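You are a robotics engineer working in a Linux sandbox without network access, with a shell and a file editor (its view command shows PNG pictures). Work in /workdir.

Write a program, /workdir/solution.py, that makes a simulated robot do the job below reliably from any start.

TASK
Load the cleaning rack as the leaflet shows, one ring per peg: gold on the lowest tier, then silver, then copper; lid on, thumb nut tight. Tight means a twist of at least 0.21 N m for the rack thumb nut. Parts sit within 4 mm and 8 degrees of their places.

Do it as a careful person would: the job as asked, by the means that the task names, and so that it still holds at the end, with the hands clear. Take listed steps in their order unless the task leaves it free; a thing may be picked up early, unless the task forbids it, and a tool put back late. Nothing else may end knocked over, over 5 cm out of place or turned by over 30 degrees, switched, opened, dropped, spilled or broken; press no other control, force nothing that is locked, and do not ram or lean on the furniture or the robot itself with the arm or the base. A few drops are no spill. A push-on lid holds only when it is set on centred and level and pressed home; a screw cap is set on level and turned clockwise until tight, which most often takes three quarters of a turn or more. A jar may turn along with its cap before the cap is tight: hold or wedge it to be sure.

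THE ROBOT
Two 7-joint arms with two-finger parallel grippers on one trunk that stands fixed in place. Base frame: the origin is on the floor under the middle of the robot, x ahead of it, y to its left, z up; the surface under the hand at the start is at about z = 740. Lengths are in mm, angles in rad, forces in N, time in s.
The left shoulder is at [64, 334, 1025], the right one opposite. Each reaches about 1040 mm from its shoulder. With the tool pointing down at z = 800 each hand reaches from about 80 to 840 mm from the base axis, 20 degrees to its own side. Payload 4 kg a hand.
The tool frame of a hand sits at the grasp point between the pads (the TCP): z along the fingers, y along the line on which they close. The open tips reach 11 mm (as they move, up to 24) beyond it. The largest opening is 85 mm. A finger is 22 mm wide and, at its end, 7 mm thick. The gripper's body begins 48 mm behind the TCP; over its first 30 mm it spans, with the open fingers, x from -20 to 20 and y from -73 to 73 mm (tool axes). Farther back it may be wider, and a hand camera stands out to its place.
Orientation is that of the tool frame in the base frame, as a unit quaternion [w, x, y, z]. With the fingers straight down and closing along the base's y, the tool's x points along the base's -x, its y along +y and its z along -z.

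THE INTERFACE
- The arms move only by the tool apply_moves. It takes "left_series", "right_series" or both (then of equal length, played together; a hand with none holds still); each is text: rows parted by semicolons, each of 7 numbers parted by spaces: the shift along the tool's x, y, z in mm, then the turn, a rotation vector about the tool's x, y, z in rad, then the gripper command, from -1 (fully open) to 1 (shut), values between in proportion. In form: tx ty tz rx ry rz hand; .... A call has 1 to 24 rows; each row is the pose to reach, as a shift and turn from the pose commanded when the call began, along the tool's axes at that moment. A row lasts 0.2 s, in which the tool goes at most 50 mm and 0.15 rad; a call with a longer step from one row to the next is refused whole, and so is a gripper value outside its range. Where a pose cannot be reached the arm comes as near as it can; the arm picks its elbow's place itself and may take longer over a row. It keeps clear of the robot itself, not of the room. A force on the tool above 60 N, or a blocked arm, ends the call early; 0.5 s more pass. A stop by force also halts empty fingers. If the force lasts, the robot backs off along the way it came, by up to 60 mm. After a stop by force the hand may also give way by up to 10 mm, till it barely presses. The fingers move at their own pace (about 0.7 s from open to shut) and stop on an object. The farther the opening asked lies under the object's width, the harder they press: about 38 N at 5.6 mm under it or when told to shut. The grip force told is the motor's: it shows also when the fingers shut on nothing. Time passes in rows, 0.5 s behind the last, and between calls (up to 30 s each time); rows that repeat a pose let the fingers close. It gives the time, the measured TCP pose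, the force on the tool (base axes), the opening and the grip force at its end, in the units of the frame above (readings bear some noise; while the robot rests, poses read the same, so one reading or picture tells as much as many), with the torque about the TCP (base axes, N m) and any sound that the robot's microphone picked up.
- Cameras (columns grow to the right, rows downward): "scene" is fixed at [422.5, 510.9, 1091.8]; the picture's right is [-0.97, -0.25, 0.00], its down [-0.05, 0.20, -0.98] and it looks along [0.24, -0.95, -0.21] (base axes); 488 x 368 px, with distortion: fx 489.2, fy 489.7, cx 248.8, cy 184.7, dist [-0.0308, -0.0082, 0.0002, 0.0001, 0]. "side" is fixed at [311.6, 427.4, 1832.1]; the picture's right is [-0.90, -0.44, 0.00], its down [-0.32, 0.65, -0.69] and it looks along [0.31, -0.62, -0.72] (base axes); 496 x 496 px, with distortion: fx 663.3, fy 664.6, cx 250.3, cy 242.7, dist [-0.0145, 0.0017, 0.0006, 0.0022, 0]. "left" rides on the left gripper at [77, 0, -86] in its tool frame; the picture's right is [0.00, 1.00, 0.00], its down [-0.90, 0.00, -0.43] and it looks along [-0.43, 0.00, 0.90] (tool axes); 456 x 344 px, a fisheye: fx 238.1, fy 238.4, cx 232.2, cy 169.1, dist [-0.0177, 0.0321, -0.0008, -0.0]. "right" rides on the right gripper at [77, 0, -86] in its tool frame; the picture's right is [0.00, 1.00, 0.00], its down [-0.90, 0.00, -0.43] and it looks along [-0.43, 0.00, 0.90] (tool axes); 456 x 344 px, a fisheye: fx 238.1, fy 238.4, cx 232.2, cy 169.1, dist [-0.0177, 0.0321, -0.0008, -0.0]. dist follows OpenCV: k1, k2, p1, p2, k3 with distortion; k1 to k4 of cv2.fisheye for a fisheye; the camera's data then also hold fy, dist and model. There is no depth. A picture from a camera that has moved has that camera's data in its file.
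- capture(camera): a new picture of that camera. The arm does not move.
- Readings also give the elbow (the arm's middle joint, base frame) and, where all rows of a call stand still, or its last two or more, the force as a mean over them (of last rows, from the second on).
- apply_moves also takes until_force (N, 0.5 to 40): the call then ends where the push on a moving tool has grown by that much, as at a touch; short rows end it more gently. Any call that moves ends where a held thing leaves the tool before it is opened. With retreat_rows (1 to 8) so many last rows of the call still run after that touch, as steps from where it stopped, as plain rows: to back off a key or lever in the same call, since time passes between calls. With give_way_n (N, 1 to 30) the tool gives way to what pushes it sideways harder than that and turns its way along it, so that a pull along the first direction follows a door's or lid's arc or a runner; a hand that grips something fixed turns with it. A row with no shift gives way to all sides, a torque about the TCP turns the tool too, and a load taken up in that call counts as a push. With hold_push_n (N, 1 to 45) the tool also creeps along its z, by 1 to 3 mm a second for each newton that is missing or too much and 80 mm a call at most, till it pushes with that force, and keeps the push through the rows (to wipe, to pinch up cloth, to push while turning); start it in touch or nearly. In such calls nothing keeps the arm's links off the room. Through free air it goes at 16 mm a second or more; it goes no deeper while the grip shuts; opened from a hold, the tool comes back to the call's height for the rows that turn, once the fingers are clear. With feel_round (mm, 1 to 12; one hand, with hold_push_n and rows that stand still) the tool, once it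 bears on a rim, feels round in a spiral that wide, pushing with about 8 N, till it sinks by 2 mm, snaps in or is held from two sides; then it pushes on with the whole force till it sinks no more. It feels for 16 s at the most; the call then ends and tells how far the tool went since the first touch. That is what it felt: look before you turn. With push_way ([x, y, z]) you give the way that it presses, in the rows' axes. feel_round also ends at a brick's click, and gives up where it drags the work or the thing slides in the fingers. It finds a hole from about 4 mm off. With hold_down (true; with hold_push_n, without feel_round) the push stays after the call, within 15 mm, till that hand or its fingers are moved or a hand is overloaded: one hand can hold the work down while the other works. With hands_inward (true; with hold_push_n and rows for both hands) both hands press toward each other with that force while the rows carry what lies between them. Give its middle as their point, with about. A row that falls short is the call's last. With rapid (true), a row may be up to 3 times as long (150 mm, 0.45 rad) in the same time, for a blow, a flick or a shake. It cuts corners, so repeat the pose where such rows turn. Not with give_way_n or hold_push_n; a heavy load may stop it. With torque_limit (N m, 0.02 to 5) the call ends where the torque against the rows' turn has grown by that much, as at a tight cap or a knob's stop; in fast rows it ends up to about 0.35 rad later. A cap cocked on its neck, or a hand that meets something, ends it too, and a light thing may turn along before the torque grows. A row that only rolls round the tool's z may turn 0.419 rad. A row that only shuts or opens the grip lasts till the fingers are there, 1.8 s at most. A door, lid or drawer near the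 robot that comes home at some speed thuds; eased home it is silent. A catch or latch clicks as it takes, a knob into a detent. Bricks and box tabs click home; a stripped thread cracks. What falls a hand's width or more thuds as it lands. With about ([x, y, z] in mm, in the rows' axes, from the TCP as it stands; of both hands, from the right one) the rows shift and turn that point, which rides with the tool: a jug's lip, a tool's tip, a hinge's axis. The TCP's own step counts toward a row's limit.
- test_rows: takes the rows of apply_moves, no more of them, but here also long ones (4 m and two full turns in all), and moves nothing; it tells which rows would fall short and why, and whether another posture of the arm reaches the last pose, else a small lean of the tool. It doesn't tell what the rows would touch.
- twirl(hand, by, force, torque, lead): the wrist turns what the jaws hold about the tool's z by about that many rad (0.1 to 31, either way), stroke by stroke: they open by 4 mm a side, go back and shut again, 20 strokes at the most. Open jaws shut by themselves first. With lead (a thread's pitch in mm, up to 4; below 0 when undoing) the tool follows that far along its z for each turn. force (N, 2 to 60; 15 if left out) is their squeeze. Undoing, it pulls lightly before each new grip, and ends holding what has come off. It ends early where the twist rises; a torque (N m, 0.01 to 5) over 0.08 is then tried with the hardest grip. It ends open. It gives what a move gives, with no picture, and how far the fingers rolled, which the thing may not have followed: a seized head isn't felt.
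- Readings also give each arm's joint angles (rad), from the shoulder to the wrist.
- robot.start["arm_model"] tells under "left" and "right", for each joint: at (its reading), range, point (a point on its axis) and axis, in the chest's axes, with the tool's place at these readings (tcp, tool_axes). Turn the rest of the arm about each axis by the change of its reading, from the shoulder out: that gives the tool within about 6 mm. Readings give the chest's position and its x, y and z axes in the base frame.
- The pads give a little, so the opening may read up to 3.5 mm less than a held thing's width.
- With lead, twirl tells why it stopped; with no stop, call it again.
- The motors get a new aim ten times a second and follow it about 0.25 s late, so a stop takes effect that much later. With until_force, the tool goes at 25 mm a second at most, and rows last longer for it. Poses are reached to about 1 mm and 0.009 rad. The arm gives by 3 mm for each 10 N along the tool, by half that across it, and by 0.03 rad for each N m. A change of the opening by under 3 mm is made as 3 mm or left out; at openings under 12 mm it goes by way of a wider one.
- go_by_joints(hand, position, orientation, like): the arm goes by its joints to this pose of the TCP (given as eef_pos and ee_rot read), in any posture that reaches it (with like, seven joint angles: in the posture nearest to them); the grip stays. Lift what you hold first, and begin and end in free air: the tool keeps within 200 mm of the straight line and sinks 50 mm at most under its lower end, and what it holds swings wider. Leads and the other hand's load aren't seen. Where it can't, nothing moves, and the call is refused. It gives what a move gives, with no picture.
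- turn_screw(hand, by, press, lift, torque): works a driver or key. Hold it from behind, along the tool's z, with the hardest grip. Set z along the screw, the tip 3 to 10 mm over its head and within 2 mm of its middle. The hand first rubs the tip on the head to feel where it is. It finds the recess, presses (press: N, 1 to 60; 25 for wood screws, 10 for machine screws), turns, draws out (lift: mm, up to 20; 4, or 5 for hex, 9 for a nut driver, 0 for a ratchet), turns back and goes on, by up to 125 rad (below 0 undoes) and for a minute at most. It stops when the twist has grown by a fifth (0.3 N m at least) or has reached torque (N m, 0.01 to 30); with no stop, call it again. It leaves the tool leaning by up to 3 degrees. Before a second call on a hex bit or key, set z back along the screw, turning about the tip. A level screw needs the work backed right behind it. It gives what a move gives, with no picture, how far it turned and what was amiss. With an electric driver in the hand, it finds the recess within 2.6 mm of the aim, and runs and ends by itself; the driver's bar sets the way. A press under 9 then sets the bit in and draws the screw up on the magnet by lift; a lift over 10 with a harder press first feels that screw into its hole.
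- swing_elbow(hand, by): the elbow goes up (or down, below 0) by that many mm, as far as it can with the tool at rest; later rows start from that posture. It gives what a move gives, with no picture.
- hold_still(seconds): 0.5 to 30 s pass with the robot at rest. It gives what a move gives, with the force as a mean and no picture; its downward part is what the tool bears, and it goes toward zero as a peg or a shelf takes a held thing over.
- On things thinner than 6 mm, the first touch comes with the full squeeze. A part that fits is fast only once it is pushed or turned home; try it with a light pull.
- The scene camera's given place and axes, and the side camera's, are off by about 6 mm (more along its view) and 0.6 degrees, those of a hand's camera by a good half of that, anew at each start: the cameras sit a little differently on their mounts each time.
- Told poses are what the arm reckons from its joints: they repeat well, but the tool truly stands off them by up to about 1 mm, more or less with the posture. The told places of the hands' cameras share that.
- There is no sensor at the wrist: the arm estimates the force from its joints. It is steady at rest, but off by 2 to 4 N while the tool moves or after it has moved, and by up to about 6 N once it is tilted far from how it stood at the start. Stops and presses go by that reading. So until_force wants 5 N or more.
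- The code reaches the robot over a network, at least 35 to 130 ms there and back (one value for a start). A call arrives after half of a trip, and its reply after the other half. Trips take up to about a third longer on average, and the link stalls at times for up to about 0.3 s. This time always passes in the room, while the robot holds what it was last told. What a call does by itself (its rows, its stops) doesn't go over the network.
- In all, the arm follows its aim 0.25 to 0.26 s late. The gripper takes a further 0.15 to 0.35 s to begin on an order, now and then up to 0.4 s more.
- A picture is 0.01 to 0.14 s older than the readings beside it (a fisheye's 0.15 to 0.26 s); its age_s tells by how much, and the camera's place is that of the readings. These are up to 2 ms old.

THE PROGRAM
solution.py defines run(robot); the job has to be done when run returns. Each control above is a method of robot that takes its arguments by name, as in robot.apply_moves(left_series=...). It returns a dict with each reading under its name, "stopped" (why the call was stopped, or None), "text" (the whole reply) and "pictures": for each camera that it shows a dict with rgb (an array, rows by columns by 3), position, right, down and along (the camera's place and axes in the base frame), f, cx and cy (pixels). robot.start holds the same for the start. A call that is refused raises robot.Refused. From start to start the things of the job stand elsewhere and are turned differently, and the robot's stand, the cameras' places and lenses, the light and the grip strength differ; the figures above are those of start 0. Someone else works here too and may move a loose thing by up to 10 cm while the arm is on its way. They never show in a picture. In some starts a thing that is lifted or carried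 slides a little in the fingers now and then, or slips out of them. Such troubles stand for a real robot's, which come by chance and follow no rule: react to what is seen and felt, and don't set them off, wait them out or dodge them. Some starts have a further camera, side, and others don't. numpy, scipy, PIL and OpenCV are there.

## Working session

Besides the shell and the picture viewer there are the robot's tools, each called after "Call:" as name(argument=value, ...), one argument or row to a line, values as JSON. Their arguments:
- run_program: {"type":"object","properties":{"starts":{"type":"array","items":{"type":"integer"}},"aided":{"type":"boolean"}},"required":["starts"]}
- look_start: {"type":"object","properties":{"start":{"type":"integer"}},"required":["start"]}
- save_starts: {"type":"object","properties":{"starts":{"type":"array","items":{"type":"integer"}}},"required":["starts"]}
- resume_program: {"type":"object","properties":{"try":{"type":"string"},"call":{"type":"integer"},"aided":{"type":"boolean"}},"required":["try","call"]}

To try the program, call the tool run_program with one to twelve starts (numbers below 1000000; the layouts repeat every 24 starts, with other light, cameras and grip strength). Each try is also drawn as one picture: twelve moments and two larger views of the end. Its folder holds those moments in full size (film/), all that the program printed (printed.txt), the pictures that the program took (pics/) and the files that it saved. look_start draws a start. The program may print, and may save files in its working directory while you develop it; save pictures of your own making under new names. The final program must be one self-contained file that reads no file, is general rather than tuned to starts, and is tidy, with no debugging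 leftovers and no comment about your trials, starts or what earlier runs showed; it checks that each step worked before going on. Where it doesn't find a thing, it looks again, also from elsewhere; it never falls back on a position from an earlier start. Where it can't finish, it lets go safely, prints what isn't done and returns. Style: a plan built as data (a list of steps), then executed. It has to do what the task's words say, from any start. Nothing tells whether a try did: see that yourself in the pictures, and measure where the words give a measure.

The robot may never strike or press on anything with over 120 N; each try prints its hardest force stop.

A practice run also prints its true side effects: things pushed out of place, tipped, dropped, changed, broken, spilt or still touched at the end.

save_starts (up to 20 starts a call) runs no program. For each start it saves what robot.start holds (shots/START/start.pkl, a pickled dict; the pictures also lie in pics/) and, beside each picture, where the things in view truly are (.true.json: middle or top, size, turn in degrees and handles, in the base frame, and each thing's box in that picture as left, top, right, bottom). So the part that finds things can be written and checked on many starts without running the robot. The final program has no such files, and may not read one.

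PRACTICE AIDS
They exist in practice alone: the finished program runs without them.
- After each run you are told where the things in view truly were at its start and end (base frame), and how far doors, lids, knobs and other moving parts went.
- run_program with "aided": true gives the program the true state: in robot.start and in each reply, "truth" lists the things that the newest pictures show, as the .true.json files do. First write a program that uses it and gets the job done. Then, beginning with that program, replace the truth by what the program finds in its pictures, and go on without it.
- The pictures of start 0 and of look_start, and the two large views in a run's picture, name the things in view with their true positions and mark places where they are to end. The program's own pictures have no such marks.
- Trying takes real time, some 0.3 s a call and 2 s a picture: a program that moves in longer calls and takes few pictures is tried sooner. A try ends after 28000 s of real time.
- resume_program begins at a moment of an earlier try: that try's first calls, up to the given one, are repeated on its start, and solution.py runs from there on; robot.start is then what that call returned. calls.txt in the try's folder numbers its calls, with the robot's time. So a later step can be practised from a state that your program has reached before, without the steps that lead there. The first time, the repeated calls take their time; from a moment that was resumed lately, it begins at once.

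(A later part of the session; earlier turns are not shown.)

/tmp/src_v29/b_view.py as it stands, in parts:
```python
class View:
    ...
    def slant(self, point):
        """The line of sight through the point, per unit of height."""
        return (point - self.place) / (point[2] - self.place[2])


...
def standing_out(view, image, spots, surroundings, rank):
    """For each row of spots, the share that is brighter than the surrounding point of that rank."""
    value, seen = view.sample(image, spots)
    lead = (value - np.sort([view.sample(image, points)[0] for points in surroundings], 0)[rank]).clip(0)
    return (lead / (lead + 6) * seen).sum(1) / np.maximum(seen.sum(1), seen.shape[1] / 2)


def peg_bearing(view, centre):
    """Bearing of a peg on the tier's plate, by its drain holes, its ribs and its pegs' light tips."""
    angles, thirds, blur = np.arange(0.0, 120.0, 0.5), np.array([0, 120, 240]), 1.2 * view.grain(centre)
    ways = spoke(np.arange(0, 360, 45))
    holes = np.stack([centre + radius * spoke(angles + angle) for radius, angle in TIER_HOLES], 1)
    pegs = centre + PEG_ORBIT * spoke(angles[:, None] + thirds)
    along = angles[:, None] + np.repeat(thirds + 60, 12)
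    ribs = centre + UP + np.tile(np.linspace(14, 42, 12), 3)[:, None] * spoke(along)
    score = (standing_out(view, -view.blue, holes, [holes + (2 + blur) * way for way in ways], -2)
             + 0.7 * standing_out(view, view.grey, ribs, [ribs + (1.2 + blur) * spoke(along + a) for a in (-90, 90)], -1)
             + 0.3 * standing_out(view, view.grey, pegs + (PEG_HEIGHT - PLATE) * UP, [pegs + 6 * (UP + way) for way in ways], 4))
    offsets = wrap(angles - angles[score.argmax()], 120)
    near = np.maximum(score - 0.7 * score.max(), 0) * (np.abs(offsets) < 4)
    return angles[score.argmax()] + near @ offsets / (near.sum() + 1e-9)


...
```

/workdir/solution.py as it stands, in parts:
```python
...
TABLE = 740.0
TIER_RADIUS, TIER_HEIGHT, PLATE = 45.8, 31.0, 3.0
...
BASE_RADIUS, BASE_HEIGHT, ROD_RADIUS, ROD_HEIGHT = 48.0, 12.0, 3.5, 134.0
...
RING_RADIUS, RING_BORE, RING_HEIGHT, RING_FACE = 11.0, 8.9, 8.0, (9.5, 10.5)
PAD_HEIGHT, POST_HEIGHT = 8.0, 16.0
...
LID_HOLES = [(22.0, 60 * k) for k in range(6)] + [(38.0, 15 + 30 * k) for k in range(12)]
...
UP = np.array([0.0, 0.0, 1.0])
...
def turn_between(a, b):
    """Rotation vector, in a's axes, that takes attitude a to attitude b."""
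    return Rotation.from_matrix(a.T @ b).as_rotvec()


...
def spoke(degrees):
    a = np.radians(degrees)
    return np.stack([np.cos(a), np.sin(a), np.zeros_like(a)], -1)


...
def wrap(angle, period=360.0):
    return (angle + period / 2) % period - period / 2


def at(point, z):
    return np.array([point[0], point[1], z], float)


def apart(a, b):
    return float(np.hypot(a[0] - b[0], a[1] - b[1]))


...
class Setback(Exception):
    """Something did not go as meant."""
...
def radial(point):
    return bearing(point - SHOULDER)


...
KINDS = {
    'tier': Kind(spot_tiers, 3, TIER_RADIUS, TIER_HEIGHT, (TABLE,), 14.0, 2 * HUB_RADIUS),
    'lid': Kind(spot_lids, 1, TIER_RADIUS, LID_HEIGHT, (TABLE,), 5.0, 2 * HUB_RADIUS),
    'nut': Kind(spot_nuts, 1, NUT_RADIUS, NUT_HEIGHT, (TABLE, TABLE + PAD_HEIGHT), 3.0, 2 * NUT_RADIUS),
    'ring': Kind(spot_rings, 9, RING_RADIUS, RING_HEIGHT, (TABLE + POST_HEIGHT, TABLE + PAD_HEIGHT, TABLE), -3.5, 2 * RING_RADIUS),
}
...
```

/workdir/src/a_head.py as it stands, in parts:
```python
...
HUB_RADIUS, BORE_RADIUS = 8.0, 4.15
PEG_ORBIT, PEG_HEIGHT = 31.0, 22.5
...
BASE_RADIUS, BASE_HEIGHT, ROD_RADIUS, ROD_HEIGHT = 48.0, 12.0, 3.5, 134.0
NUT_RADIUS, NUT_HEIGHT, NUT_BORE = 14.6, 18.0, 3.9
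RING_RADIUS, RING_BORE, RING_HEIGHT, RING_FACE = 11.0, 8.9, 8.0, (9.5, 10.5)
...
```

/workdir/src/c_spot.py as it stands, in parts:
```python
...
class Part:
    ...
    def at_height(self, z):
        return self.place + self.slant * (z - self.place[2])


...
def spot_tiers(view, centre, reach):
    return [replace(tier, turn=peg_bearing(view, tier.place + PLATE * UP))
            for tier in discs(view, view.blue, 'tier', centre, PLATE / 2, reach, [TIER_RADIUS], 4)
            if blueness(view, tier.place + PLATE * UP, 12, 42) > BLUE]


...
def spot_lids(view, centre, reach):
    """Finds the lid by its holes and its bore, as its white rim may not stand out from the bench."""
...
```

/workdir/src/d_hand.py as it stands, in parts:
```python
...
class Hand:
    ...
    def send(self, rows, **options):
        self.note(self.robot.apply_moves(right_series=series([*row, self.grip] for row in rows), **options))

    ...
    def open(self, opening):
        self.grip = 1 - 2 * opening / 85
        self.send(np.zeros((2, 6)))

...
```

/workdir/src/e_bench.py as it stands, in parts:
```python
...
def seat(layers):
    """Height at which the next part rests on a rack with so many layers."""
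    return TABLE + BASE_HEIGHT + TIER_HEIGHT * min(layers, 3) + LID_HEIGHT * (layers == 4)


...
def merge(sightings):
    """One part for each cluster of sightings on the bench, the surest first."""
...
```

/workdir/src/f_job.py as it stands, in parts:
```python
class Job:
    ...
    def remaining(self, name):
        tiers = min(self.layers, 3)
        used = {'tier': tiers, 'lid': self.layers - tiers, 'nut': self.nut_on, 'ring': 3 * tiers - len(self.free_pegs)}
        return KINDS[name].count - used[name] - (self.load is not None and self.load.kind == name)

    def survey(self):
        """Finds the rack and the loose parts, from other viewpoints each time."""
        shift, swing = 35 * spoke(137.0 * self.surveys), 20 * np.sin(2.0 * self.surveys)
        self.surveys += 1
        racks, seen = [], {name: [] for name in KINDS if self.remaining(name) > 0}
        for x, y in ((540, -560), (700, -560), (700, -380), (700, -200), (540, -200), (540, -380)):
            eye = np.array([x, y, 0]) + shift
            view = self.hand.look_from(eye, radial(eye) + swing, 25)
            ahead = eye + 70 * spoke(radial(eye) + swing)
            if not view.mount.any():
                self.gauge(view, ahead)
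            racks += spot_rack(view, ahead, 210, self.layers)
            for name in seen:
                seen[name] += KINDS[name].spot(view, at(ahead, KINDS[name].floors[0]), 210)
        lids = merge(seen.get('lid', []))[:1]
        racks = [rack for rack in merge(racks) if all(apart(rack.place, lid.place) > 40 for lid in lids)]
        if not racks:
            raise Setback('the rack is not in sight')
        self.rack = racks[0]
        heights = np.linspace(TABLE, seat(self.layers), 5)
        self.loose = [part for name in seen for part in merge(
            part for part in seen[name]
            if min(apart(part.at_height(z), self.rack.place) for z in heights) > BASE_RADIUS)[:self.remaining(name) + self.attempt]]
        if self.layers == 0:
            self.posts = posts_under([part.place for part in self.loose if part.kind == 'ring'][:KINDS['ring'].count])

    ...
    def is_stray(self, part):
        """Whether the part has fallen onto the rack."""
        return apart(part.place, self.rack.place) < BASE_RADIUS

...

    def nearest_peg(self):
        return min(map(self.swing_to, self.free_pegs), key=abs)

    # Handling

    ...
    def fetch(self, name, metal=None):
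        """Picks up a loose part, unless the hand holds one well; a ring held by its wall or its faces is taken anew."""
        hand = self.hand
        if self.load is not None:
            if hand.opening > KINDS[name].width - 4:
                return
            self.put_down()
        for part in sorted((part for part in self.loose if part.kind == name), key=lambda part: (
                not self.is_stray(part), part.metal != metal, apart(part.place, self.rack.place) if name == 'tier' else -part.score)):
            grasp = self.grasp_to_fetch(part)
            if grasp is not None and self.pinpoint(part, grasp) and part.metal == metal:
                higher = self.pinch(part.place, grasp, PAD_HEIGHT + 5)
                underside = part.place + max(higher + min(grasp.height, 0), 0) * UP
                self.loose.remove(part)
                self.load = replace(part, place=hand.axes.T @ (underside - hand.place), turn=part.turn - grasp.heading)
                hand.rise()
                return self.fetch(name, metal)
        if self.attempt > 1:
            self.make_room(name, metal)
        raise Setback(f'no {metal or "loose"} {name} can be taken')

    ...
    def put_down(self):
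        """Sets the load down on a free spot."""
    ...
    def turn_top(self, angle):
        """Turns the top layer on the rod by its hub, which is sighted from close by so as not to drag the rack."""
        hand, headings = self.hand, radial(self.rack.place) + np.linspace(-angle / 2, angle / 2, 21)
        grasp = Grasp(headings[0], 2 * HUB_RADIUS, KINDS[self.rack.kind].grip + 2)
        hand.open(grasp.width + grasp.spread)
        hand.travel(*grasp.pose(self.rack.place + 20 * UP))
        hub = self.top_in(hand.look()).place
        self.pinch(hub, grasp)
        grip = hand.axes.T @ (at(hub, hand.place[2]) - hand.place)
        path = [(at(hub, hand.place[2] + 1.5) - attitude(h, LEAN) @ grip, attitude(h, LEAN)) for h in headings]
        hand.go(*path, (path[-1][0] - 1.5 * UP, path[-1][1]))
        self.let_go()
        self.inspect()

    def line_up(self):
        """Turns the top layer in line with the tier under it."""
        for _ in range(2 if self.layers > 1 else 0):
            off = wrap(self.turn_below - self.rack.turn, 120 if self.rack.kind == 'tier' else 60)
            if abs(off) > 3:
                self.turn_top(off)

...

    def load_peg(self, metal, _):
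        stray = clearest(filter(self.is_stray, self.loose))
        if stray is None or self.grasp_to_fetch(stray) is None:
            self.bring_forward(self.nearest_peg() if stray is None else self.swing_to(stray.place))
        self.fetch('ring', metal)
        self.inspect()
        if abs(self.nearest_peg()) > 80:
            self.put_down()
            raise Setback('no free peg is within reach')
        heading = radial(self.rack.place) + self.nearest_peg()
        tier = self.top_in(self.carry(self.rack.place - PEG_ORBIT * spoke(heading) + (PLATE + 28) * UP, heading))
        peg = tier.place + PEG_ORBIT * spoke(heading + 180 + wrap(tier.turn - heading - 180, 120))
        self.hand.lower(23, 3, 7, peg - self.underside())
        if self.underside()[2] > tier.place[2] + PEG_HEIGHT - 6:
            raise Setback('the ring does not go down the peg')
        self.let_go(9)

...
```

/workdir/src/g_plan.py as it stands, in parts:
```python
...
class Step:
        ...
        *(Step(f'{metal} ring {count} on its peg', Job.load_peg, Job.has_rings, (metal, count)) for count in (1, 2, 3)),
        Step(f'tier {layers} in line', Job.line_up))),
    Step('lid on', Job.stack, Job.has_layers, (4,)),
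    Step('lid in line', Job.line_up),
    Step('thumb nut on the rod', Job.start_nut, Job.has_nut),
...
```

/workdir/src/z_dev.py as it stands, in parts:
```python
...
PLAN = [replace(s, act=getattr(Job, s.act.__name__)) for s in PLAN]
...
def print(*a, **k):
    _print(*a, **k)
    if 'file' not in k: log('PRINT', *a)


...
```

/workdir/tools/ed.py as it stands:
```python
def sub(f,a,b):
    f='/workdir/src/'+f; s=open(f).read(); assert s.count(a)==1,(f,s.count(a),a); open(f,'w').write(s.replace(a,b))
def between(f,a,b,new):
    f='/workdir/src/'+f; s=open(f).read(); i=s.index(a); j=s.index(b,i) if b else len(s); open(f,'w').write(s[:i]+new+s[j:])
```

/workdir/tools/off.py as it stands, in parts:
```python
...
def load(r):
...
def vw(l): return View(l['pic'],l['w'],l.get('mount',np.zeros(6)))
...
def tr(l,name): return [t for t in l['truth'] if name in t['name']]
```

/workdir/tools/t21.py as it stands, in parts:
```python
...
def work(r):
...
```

```bash
cd /workdir; for r in runs/046_*; do echo == $r; grep -A7 -E "pinpoint True gold\[ 7(2[6-9]|3[0-3])" $r/out.txt | grep -v inspect | cut -c1-150 | head -5; grep -c put_down $r/out.txt; done; cat > tools/t32.py <<'E'
import glob,re,numpy as np,collections,sys
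out=collections.defaultdict(list)
for f in sorted(sum((glob.glob(f'/workdir/runs/{r}*/moves.txt') for r in sys.argv[1:]),[])):
    prev=None
    for l in open(f):
        m=re.match(r'\s*\S+ #(\d+) (\S+) n (\d+) \[([^\]]*)\].* w (\S+) (\S+)',l)
        if not m: continue
        p=np.array(m[4].split(),float); w=float(m[5])
        if m[2]=='pinch' and m[3]=='2' and prev is not None and float(m[6])>15 and prev[1]>w+3:
            out[min((3,7,16,22,30),key=lambda k:abs(k-w))].append((round(float(np.hypot(*(p-prev[0])[:2])),1),w,f.split('/')[-2][9:],m[1]))
        prev=(p,w)
for k,v in sorted(out.items()):
    v.sort(reverse=True); print(k,len(v),np.percentile([x[0] for x in v],[50,90]),v[:5])
E
python3 tools/t32.py 046
```

```text
== runs/046_start3004
  181 #94  pinpoint True gold[ 730.4 -175.4  740.8] 1.07 h-2.1 t0 e[ 0.4  0.6 -6.2] swing -20.04 
  185 #96   lower [0.8 1.6] 49.54 False z 773.10
  188 #98  pinch 22.10 touched 10.1
  200 #104  regard gold[ 769.  -343.6  783.4] 1.07 h-2.1 t-62 e[-0.  -0.6 -0.6] hold [-12.5   0.1  24.6] tilt 23
  203 #105  lower [-0.7  2.9] 23 True z 788.00
0
== runs/046_start3028
  239 #122  pinpoint True gold[ 730.2 -177.   740. ] 1.09 h-5.1 t0 e[ 0.2 -1.  -7. ] swing -24.95 
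  243 #124   lower [2.  1.5] 50.06 False z 772.90
  246 #126  pinch 22.40 touched 10.8
  258 #132  regard gold[ 769.8 -347.3  783.6] 1.09 h-5.1 t-62 e[ 0.8 -0.3  0.6] hold [-11.5   0.5  25. ] tilt 23
  261 #133  lower [-0.2  2. ] 23 True z 786.80
0
== runs/046_start3052
  253 #124  pinpoint True gold[ 728.1 -174.8  740. ] 0.87 h-0.2 t0 e[-1.9  1.2 -7. ] swing -24.99 
  257 #126   lower [1.9 0.8] 50.06 False z 772.60
  260 #128  pinch 22.10 touched 10.5
  274 #134  regard gold[ 760.6 -287.1  783.2] 0.87 h-0.2 t55 e[-2.4  1.9 -0.8] hold [-11.3   1.   25.1] tilt 23
  277 #135  lower [ 1.3 -0.2] 23 True z 786.90
0
== runs/046_start3076
  295 #142  pinpoint True gold[ 729.9 -177.2  740. ] 1.06 h-4.4 t0 e[-0.1 -1.2 -7. ] swing -24.99 
  299 #144   lower [ 3.1 -2.2] 50.16 False z 772.90
  302 #146  pinch 22.80 touched 10.8
  315 #152  regard gold[ 763.9 -293.   782.6] 1.06 h-4.4 t58 e[-1.1 -1.   0.6] hold [-12.   1.  24.] tilt 25
  318 #153  lower [1.  2.2] 23 True z 785.40
0
== runs/046_start3100
  242 #122  pinpoint True gold[ 728.3 -176.4  740.5] 1.17 h0.3 t0 e[-1.7 -0.4 -6.5] swing -24.99 
  246 #124   lower [0.5 0.6] 49.98 False z 772.30
  249 #126  pinch 22.10 touched 9.7
  261 #132  regard gold[ 764.4 -343.2  782.8] 1.17 h0.3 t-62 e[-1.6 -1.2 -0.2] hold [-11.4  -0.8  25.8] tilt 24
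  264 #133  lower [0.7 0.1] 23 True z 787.20
0
16 10 [0.5  0.64] [(1.0, 16.4, '3004', '116'), (0.6, 16.3, '3052', '112'), (0.6, 16.0, '3100', '112'), (0.6, 15.8, '3076', '112'), (0.5, 16.0, '3028', '55')]
22 15 [0.4  1.16] [(1.7, 22.1, '3028', '75'), (1.2, 22.1, '3052', '75'), (1.1, 22.4, '3028', '94'), (1.0, 22.1, '3076', '94'), (0.9, 22.4, '3052', '94')]
```

```bash
cd /workdir; python3 - <<'E'
exec(open('/workdir/tools/ed.py').read())
between('f_job.py', "    def line_up(self):", "    def load_peg(self", '''    def misalignment(self):
        """How far the top layer has to turn to be in line with the tier under it."""
        return wrap(self.turn_below - self.rack.turn, 120 if self.rack.kind == 'tier' else 60) if self.layers > 1 else 0.0

    def line_up(self):
        for _ in range(2):
            if abs(self.misalignment()) > 3:
                self.turn_top(self.misalignment())

    def is_in_line(self):
        return abs(self.misalignment()) < 6

    def bring_forward(self, swing):
        """Turns the top tier by a third if the hand would have to swing round that far."""
        if abs(swing) > 75:
            self.turn_top(-120 * np.sign(swing))

''')
sub('f_job.py', """        hand, headings = self.hand, radial(self.rack.place) + np.linspace(-angle / 2, angle / 2, 21)
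""", """        if self.load is not None:
            self.put_down()
        hand, headings = self.hand, radial(self.rack.place) + np.linspace(-angle / 2, angle / 2, 21)
""")
sub('f_job.py', "            if hand.opening > KINDS[name].width - 4:\n", "            if (self.load.kind, self.load.metal) == (name, metal) and hand.opening > KINDS[name].width - 4:\n")
sub('f_job.py', """    def nearest_peg(self):
""", """    def nearest_peg(self):
        if not self.free_pegs:
            raise Setback('no peg is free')
""")
sub('g_plan.py', "Step(f'tier {layers} in line', Job.line_up))),", "Step(f'tier {layers} in line', Job.line_up, Job.is_in_line))),")
sub('g_plan.py', "Step('lid in line', Job.line_up),", "Step('lid in line', Job.line_up, Job.is_in_line),")
E
python3 tools/build.py final; head -12 solution.py; python3 -m pyflakes solution.py 2>&1 | head; python3 - <<'E'
import ast,re,collections
s=open('/workdir/solution.py').read(); t=ast.parse(s)
names=[n.name for n in ast.walk(t) if isinstance(n,(ast.FunctionDef,ast.ClassDef))]+[x.id for n in t.body if isinstance(n,ast.Assign) for tt in n.targets for x in ast.walk(tt) if isinstance(x,ast.Name)]
print('unused:',[n for n in names if len(re.findall(r'\b'+n+r'\b',s))<2])
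print('long lines:',sum(len(l)>130 for l in s.splitlines()), max(len(l) for l in s.splitlines()))
print([l.strip() for l in s.splitlines() if '#' in l])
E
```

```text
final 1102 lines
from contextlib import suppress
from dataclasses import dataclass, replace
from itertools import product

import cv2
import numpy as np
from scipy.optimize import least_squares
from scipy.spatial.transform import Rotation

TABLE = 740.0
TIER_RADIUS, TIER_HEIGHT, PLATE = 45.8, 31.0, 3.0
HUB_RADIUS, BORE_RADIUS = 8.0, 4.15
python3.13: No module named pyflakes
unused: ['run', 'BORE_RADIUS', 'NUT_BORE']
long lines: 5 135
['POST_STEPS = [(10.0, TABLE + POST_HEIGHT), (6.5, TABLE + POST_HEIGHT + RING_HEIGHT)]  # radius and top of shoulder and pin', 'BLUE = 0.2  # log of blue over red, above which a thing counts as blue', 'LEAN = 40.0  # the hand then stays clear of the rod, and its camera looks straight down between the fingers', 'place: np.ndarray  # middle of the underside', 'slant: np.ndarray  # line of sight', 'higher: float = 0.0  # how much higher than its place its apparent size puts it', 'turn: float = 0.0  # bearing of a peg, or of an inner hole of the lid', 'floors: tuple  # heights at which its underside may lie, the usual one first', 'grip: float  # height of the fingertips above its underside', 'width: float  # thickness at the grip', 'height: float = 0.0  # of the fingertips above the point taken', 'aside: float = 0.0  # how far to the left of that point they close', 'spread: float = 14.0  # how much wider they come down', 'self.load = None  # the part in the hand, with its place in tool axes and its turn from the heading', '# Looking', '# Planning', '# Handling', 'z = floors[0] if -3.5 < z - floors[0] < 5 else max(z - PAD_HEIGHT, min(floors))  # if unsure, feel for the floor', '# Steps']
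```

```bash
cd /workdir; python3 - <<'E'
exec(open('/workdir/tools/ed.py').read())
sub('a_head.py', "from contextlib import suppress\n", '''"""Loads the ring cleaning rack with the right hand, guided by that hand's camera.

Three peg tiers go down the rod, each with three rings (gold, silver, copper), then the lid and the thumb nut.
The steps are listed in PLAN; each is checked, and tried again after a fresh look round if it did not work.
Lengths are in mm in the base frame; headings, bearings and leans are in degrees.
"""
from contextlib import suppress
''')
sub('a_head.py', "HUB_RADIUS, BORE_RADIUS = 8.0, 4.15\nPEG_ORBIT, PEG_HEIGHT = 31.0, 22.5\n", "HUB_RADIUS, PEG_ORBIT, PEG_HEIGHT = 8.0, 31.0, 22.5\n")
sub('a_head.py', "NUT_RADIUS, NUT_HEIGHT, NUT_BORE = 14.6, 18.0, 3.9", "NUT_RADIUS, NUT_HEIGHT = 14.6, 18.0")
E
python3 tools/build.py final; awk 'length>128{print FILENAME": "FNR": "$0}' src/[a-y]_*.py
```

```text
final 1107 lines
src/b_view.py: 142:              + 0.3 * standing_out(view, view.grey, pegs + (PEG_HEIGHT - PLATE) * UP, [pegs + 6 * (UP + way) for way in ways], 4))
src/c_spot.py: 79:         corners = (np.round((radius - inward) * spoke(angle + hole)[:2] / step).astype(int) + edge for radius, hole in LID_HOLES)
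src/c_spot.py: 95:             terms.append(trust * np.c_[np.eye(2), np.radians(radius) * spoke(angle + hole + 90)[:2], radius * spoke(angle + hole)[:2]])
src/c_spot.py: 100:     return [Part('lid', middle - PLATE * UP, float(scores.max()), view.slant(middle), higher, angle)] if scores.max() > 0.1 else []
src/d_hand.py: 75:             self.send([[*self.axes.T @ (place - self.place), *turn_between(self.axes, axes)] for place, axes in batch], **options)
src/e_bench.py: 18:     'ring': Kind(spot_rings, 9, RING_RADIUS, RING_HEIGHT, (TABLE + POST_HEIGHT, TABLE + PAD_HEIGHT, TABLE), -3.5, 2 * RING_RADIUS),
src/f_job.py: 40:             if min(apart(part.at_height(z), self.rack.place) for z in heights) > BASE_RADIUS)[:self.remaining(name) + self.attempt]]
src/f_job.py: 248:                 not self.is_stray(part), part.metal != metal, apart(part.place, self.rack.place) if name == 'tier' else -part.score)):
```

```bash
cd /workdir; python3 - <<'E'
exec(open('/workdir/tools/ed.py').read())
sub('b_view.py', """    along = angles[:, None] + np.repeat(thirds + 60, 12)
""", """    tips, along = pegs + (PEG_HEIGHT - PLATE) * UP, angles[:, None] + np.repeat(thirds + 60, 12)
""")
sub('b_view.py', "standing_out(view, view.grey, pegs + (PEG_HEIGHT - PLATE) * UP, [", "standing_out(view, view.grey, tips, [")
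sub('c_spot.py', "        corners = (np.round((radius - inward) * spoke(angle + hole)[:2] / step).astype(int) + edge for radius, hole in LID_HOLES)\n",
 "        corners = (np.round((radius - inward) * spoke(angle + hole)[:2] / step).astype(int) + edge\n                   for radius, hole in LID_HOLES)\n")
sub('c_spot.py', "            terms.append(trust * np.c_[np.eye(2), np.radians(radius) * spoke(angle + hole + 90)[:2], radius * spoke(angle + hole)[:2]])\n",
 "            outward, onward = spoke(angle + hole + np.array([0, 90]))[:, :2]\n            terms.append(trust * np.c_[np.eye(2), np.radians(radius) * onward, radius * outward])\n")
sub('c_spot.py', "    return [Part('lid', middle - PLATE * UP, float(scores.max()), view.slant(middle), higher, angle)] if scores.max() > 0.1 else []",
 "    lid = Part('lid', middle - PLATE * UP, float(scores.max()), view.slant(middle), higher, angle)\n    return [lid] if lid.score > 0.1 else []")
sub('d_hand.py', """            self.send([[*self.axes.T @ (place - self.place), *turn_between(self.axes, axes)] for place, axes in batch], **options)
""", """            rows = [[*self.axes.T @ (place - self.place), *turn_between(self.axes, axes)] for place, axes in batch]
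            self.send(rows, **options)
""")
sub('e_bench.py', "RING_HEIGHT, (TABLE + POST_HEIGHT, TABLE + PAD_HEIGHT, TABLE), -3.5, 2 * RING_RADIUS),", "RING_HEIGHT, (TABLE + POST_HEIGHT, TABLE + PAD_HEIGHT, TABLE),\n                 -3.5, 2 * RING_RADIUS),")
between('f_job.py', "        heights = np.linspace(TABLE, seat(self.layers), 5)", "        if self.layers == 0:", """        self.loose, heights = [], np.linspace(TABLE, seat(self.layers), 5)
        for name, parts in seen.items():
            beside = [part for part in parts if min(apart(part.at_height(z), self.rack.place) for z in heights) > BASE_RADIUS]
            self.loose += merge(beside)[:self.remaining(name) + self.attempt]
""")
sub('f_job.py', """        for part in sorted((part for part in self.loose if part.kind == name), key=lambda part: (
                not self.is_stray(part), part.metal != metal, apart(part.place, self.rack.place) if name == 'tier' else -part.score)):
""", """
        def rank(part):
            among_equals = apart(part.place, self.rack.place) if name == 'tier' else -part.score
            return not self.is_stray(part), part.metal != metal, among_equals

        for part in sorted((part for part in self.loose if part.kind == name), key=rank):
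""")
E
python3 tools/build.py final; python3 - <<'E'
import os; os.chdir('/workdir')
exec(open('tools/off.py').read())
L=load('044_start3000')
for l in L[:6]+L[-12:-8]:
    v=vw(l); t=tr(l,'rack lid'); 
    if t: print([(p.place.round(1),round(p.score,2),round(p.turn,1)) for p in spot_lids(v,at(t[0]['centre'],t[0]['foot_top_z'][0]),10)],t[0]['centre'],t[0]['yaw']%60, end=' | ')
    t=tr(l,'peg tier')
    if t: print([(p.place.round(1),round(p.score,2),round(p.turn,1)) for p in spot_tiers(v,at(t[0]['centre'],t[0]['foot_top_z'][0]),10)],(t[0]['yaw']+30)%120,end='')
    print()
E
cp solution.py versions_final_a.py
```

```text
final 1116 lines
[(array([ 641.5, -375.7,  740. ]), 0.85, np.float64(3.4))] [635.0, -384.0, 749.0] 34.0 | [(array([ 583.2, -572.9,  740. ]), np.float64(0.98), np.float64(60.7))] 61.0
[] [635.0, -384.0, 749.0] 34.0 | [(array([ 582. , -572.4,  740. ]), np.float64(0.5), np.float64(60.0))] 61.0
[(array([ 636. , -375.7,  740. ]), 0.7, np.float64(3.7))] [635.0, -384.0, 749.0] 34.0 | [] 61.0
[] [635.0, -384.0, 749.0] 34.0 | [(array([ 575. , -569.2,  740. ]), np.float64(0.41), np.float64(78.2))] 61.0
[(array([ 631.6, -375.6,  740. ]), 0.74, np.float64(3.7))] [635.0, -384.0, 749.0] 34.0 | [(array([ 574. , -569.7,  740. ]), np.float64(0.74), np.float64(67.8))] 61.0
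[(array([ 636.8, -377. ,  740. ]), 0.96, np.float64(3.6))] [635.0, -384.0, 749.0] 34.0 | [(array([ 579.2, -572.6,  740. ]), np.float64(0.93), np.float64(61.4))] 61.0
[(array([ 632.8, -383.7,  740. ]), 0.93, np.float64(4.1))] [635.0, -384.0, 749.0] 34.0 | [] 117.0
[(array([ 633.1, -384.4,  740. ]), 0.89, np.float64(4.1))] [635.0, -384.0, 749.0] 34.0 | [(array([ 778.9, -376.3,  814. ]), np.float64(0.43), np.float64(116.2))] 117.0
[(array([ 708.3, -365.8,  890. ]), 0.21, np.float64(57.9))] [720.0, -367.0, 921.0] 28.0 | [(array([ 779.4, -376.3,  814. ]), np.float64(0.61), np.float64(117.3))] 117.0
[(array([ 779.3, -378.5,  914. ]), 0.46, np.float64(57.0))] [781.0, -378.0, 923.0] 27.0 | [] 117.0
```

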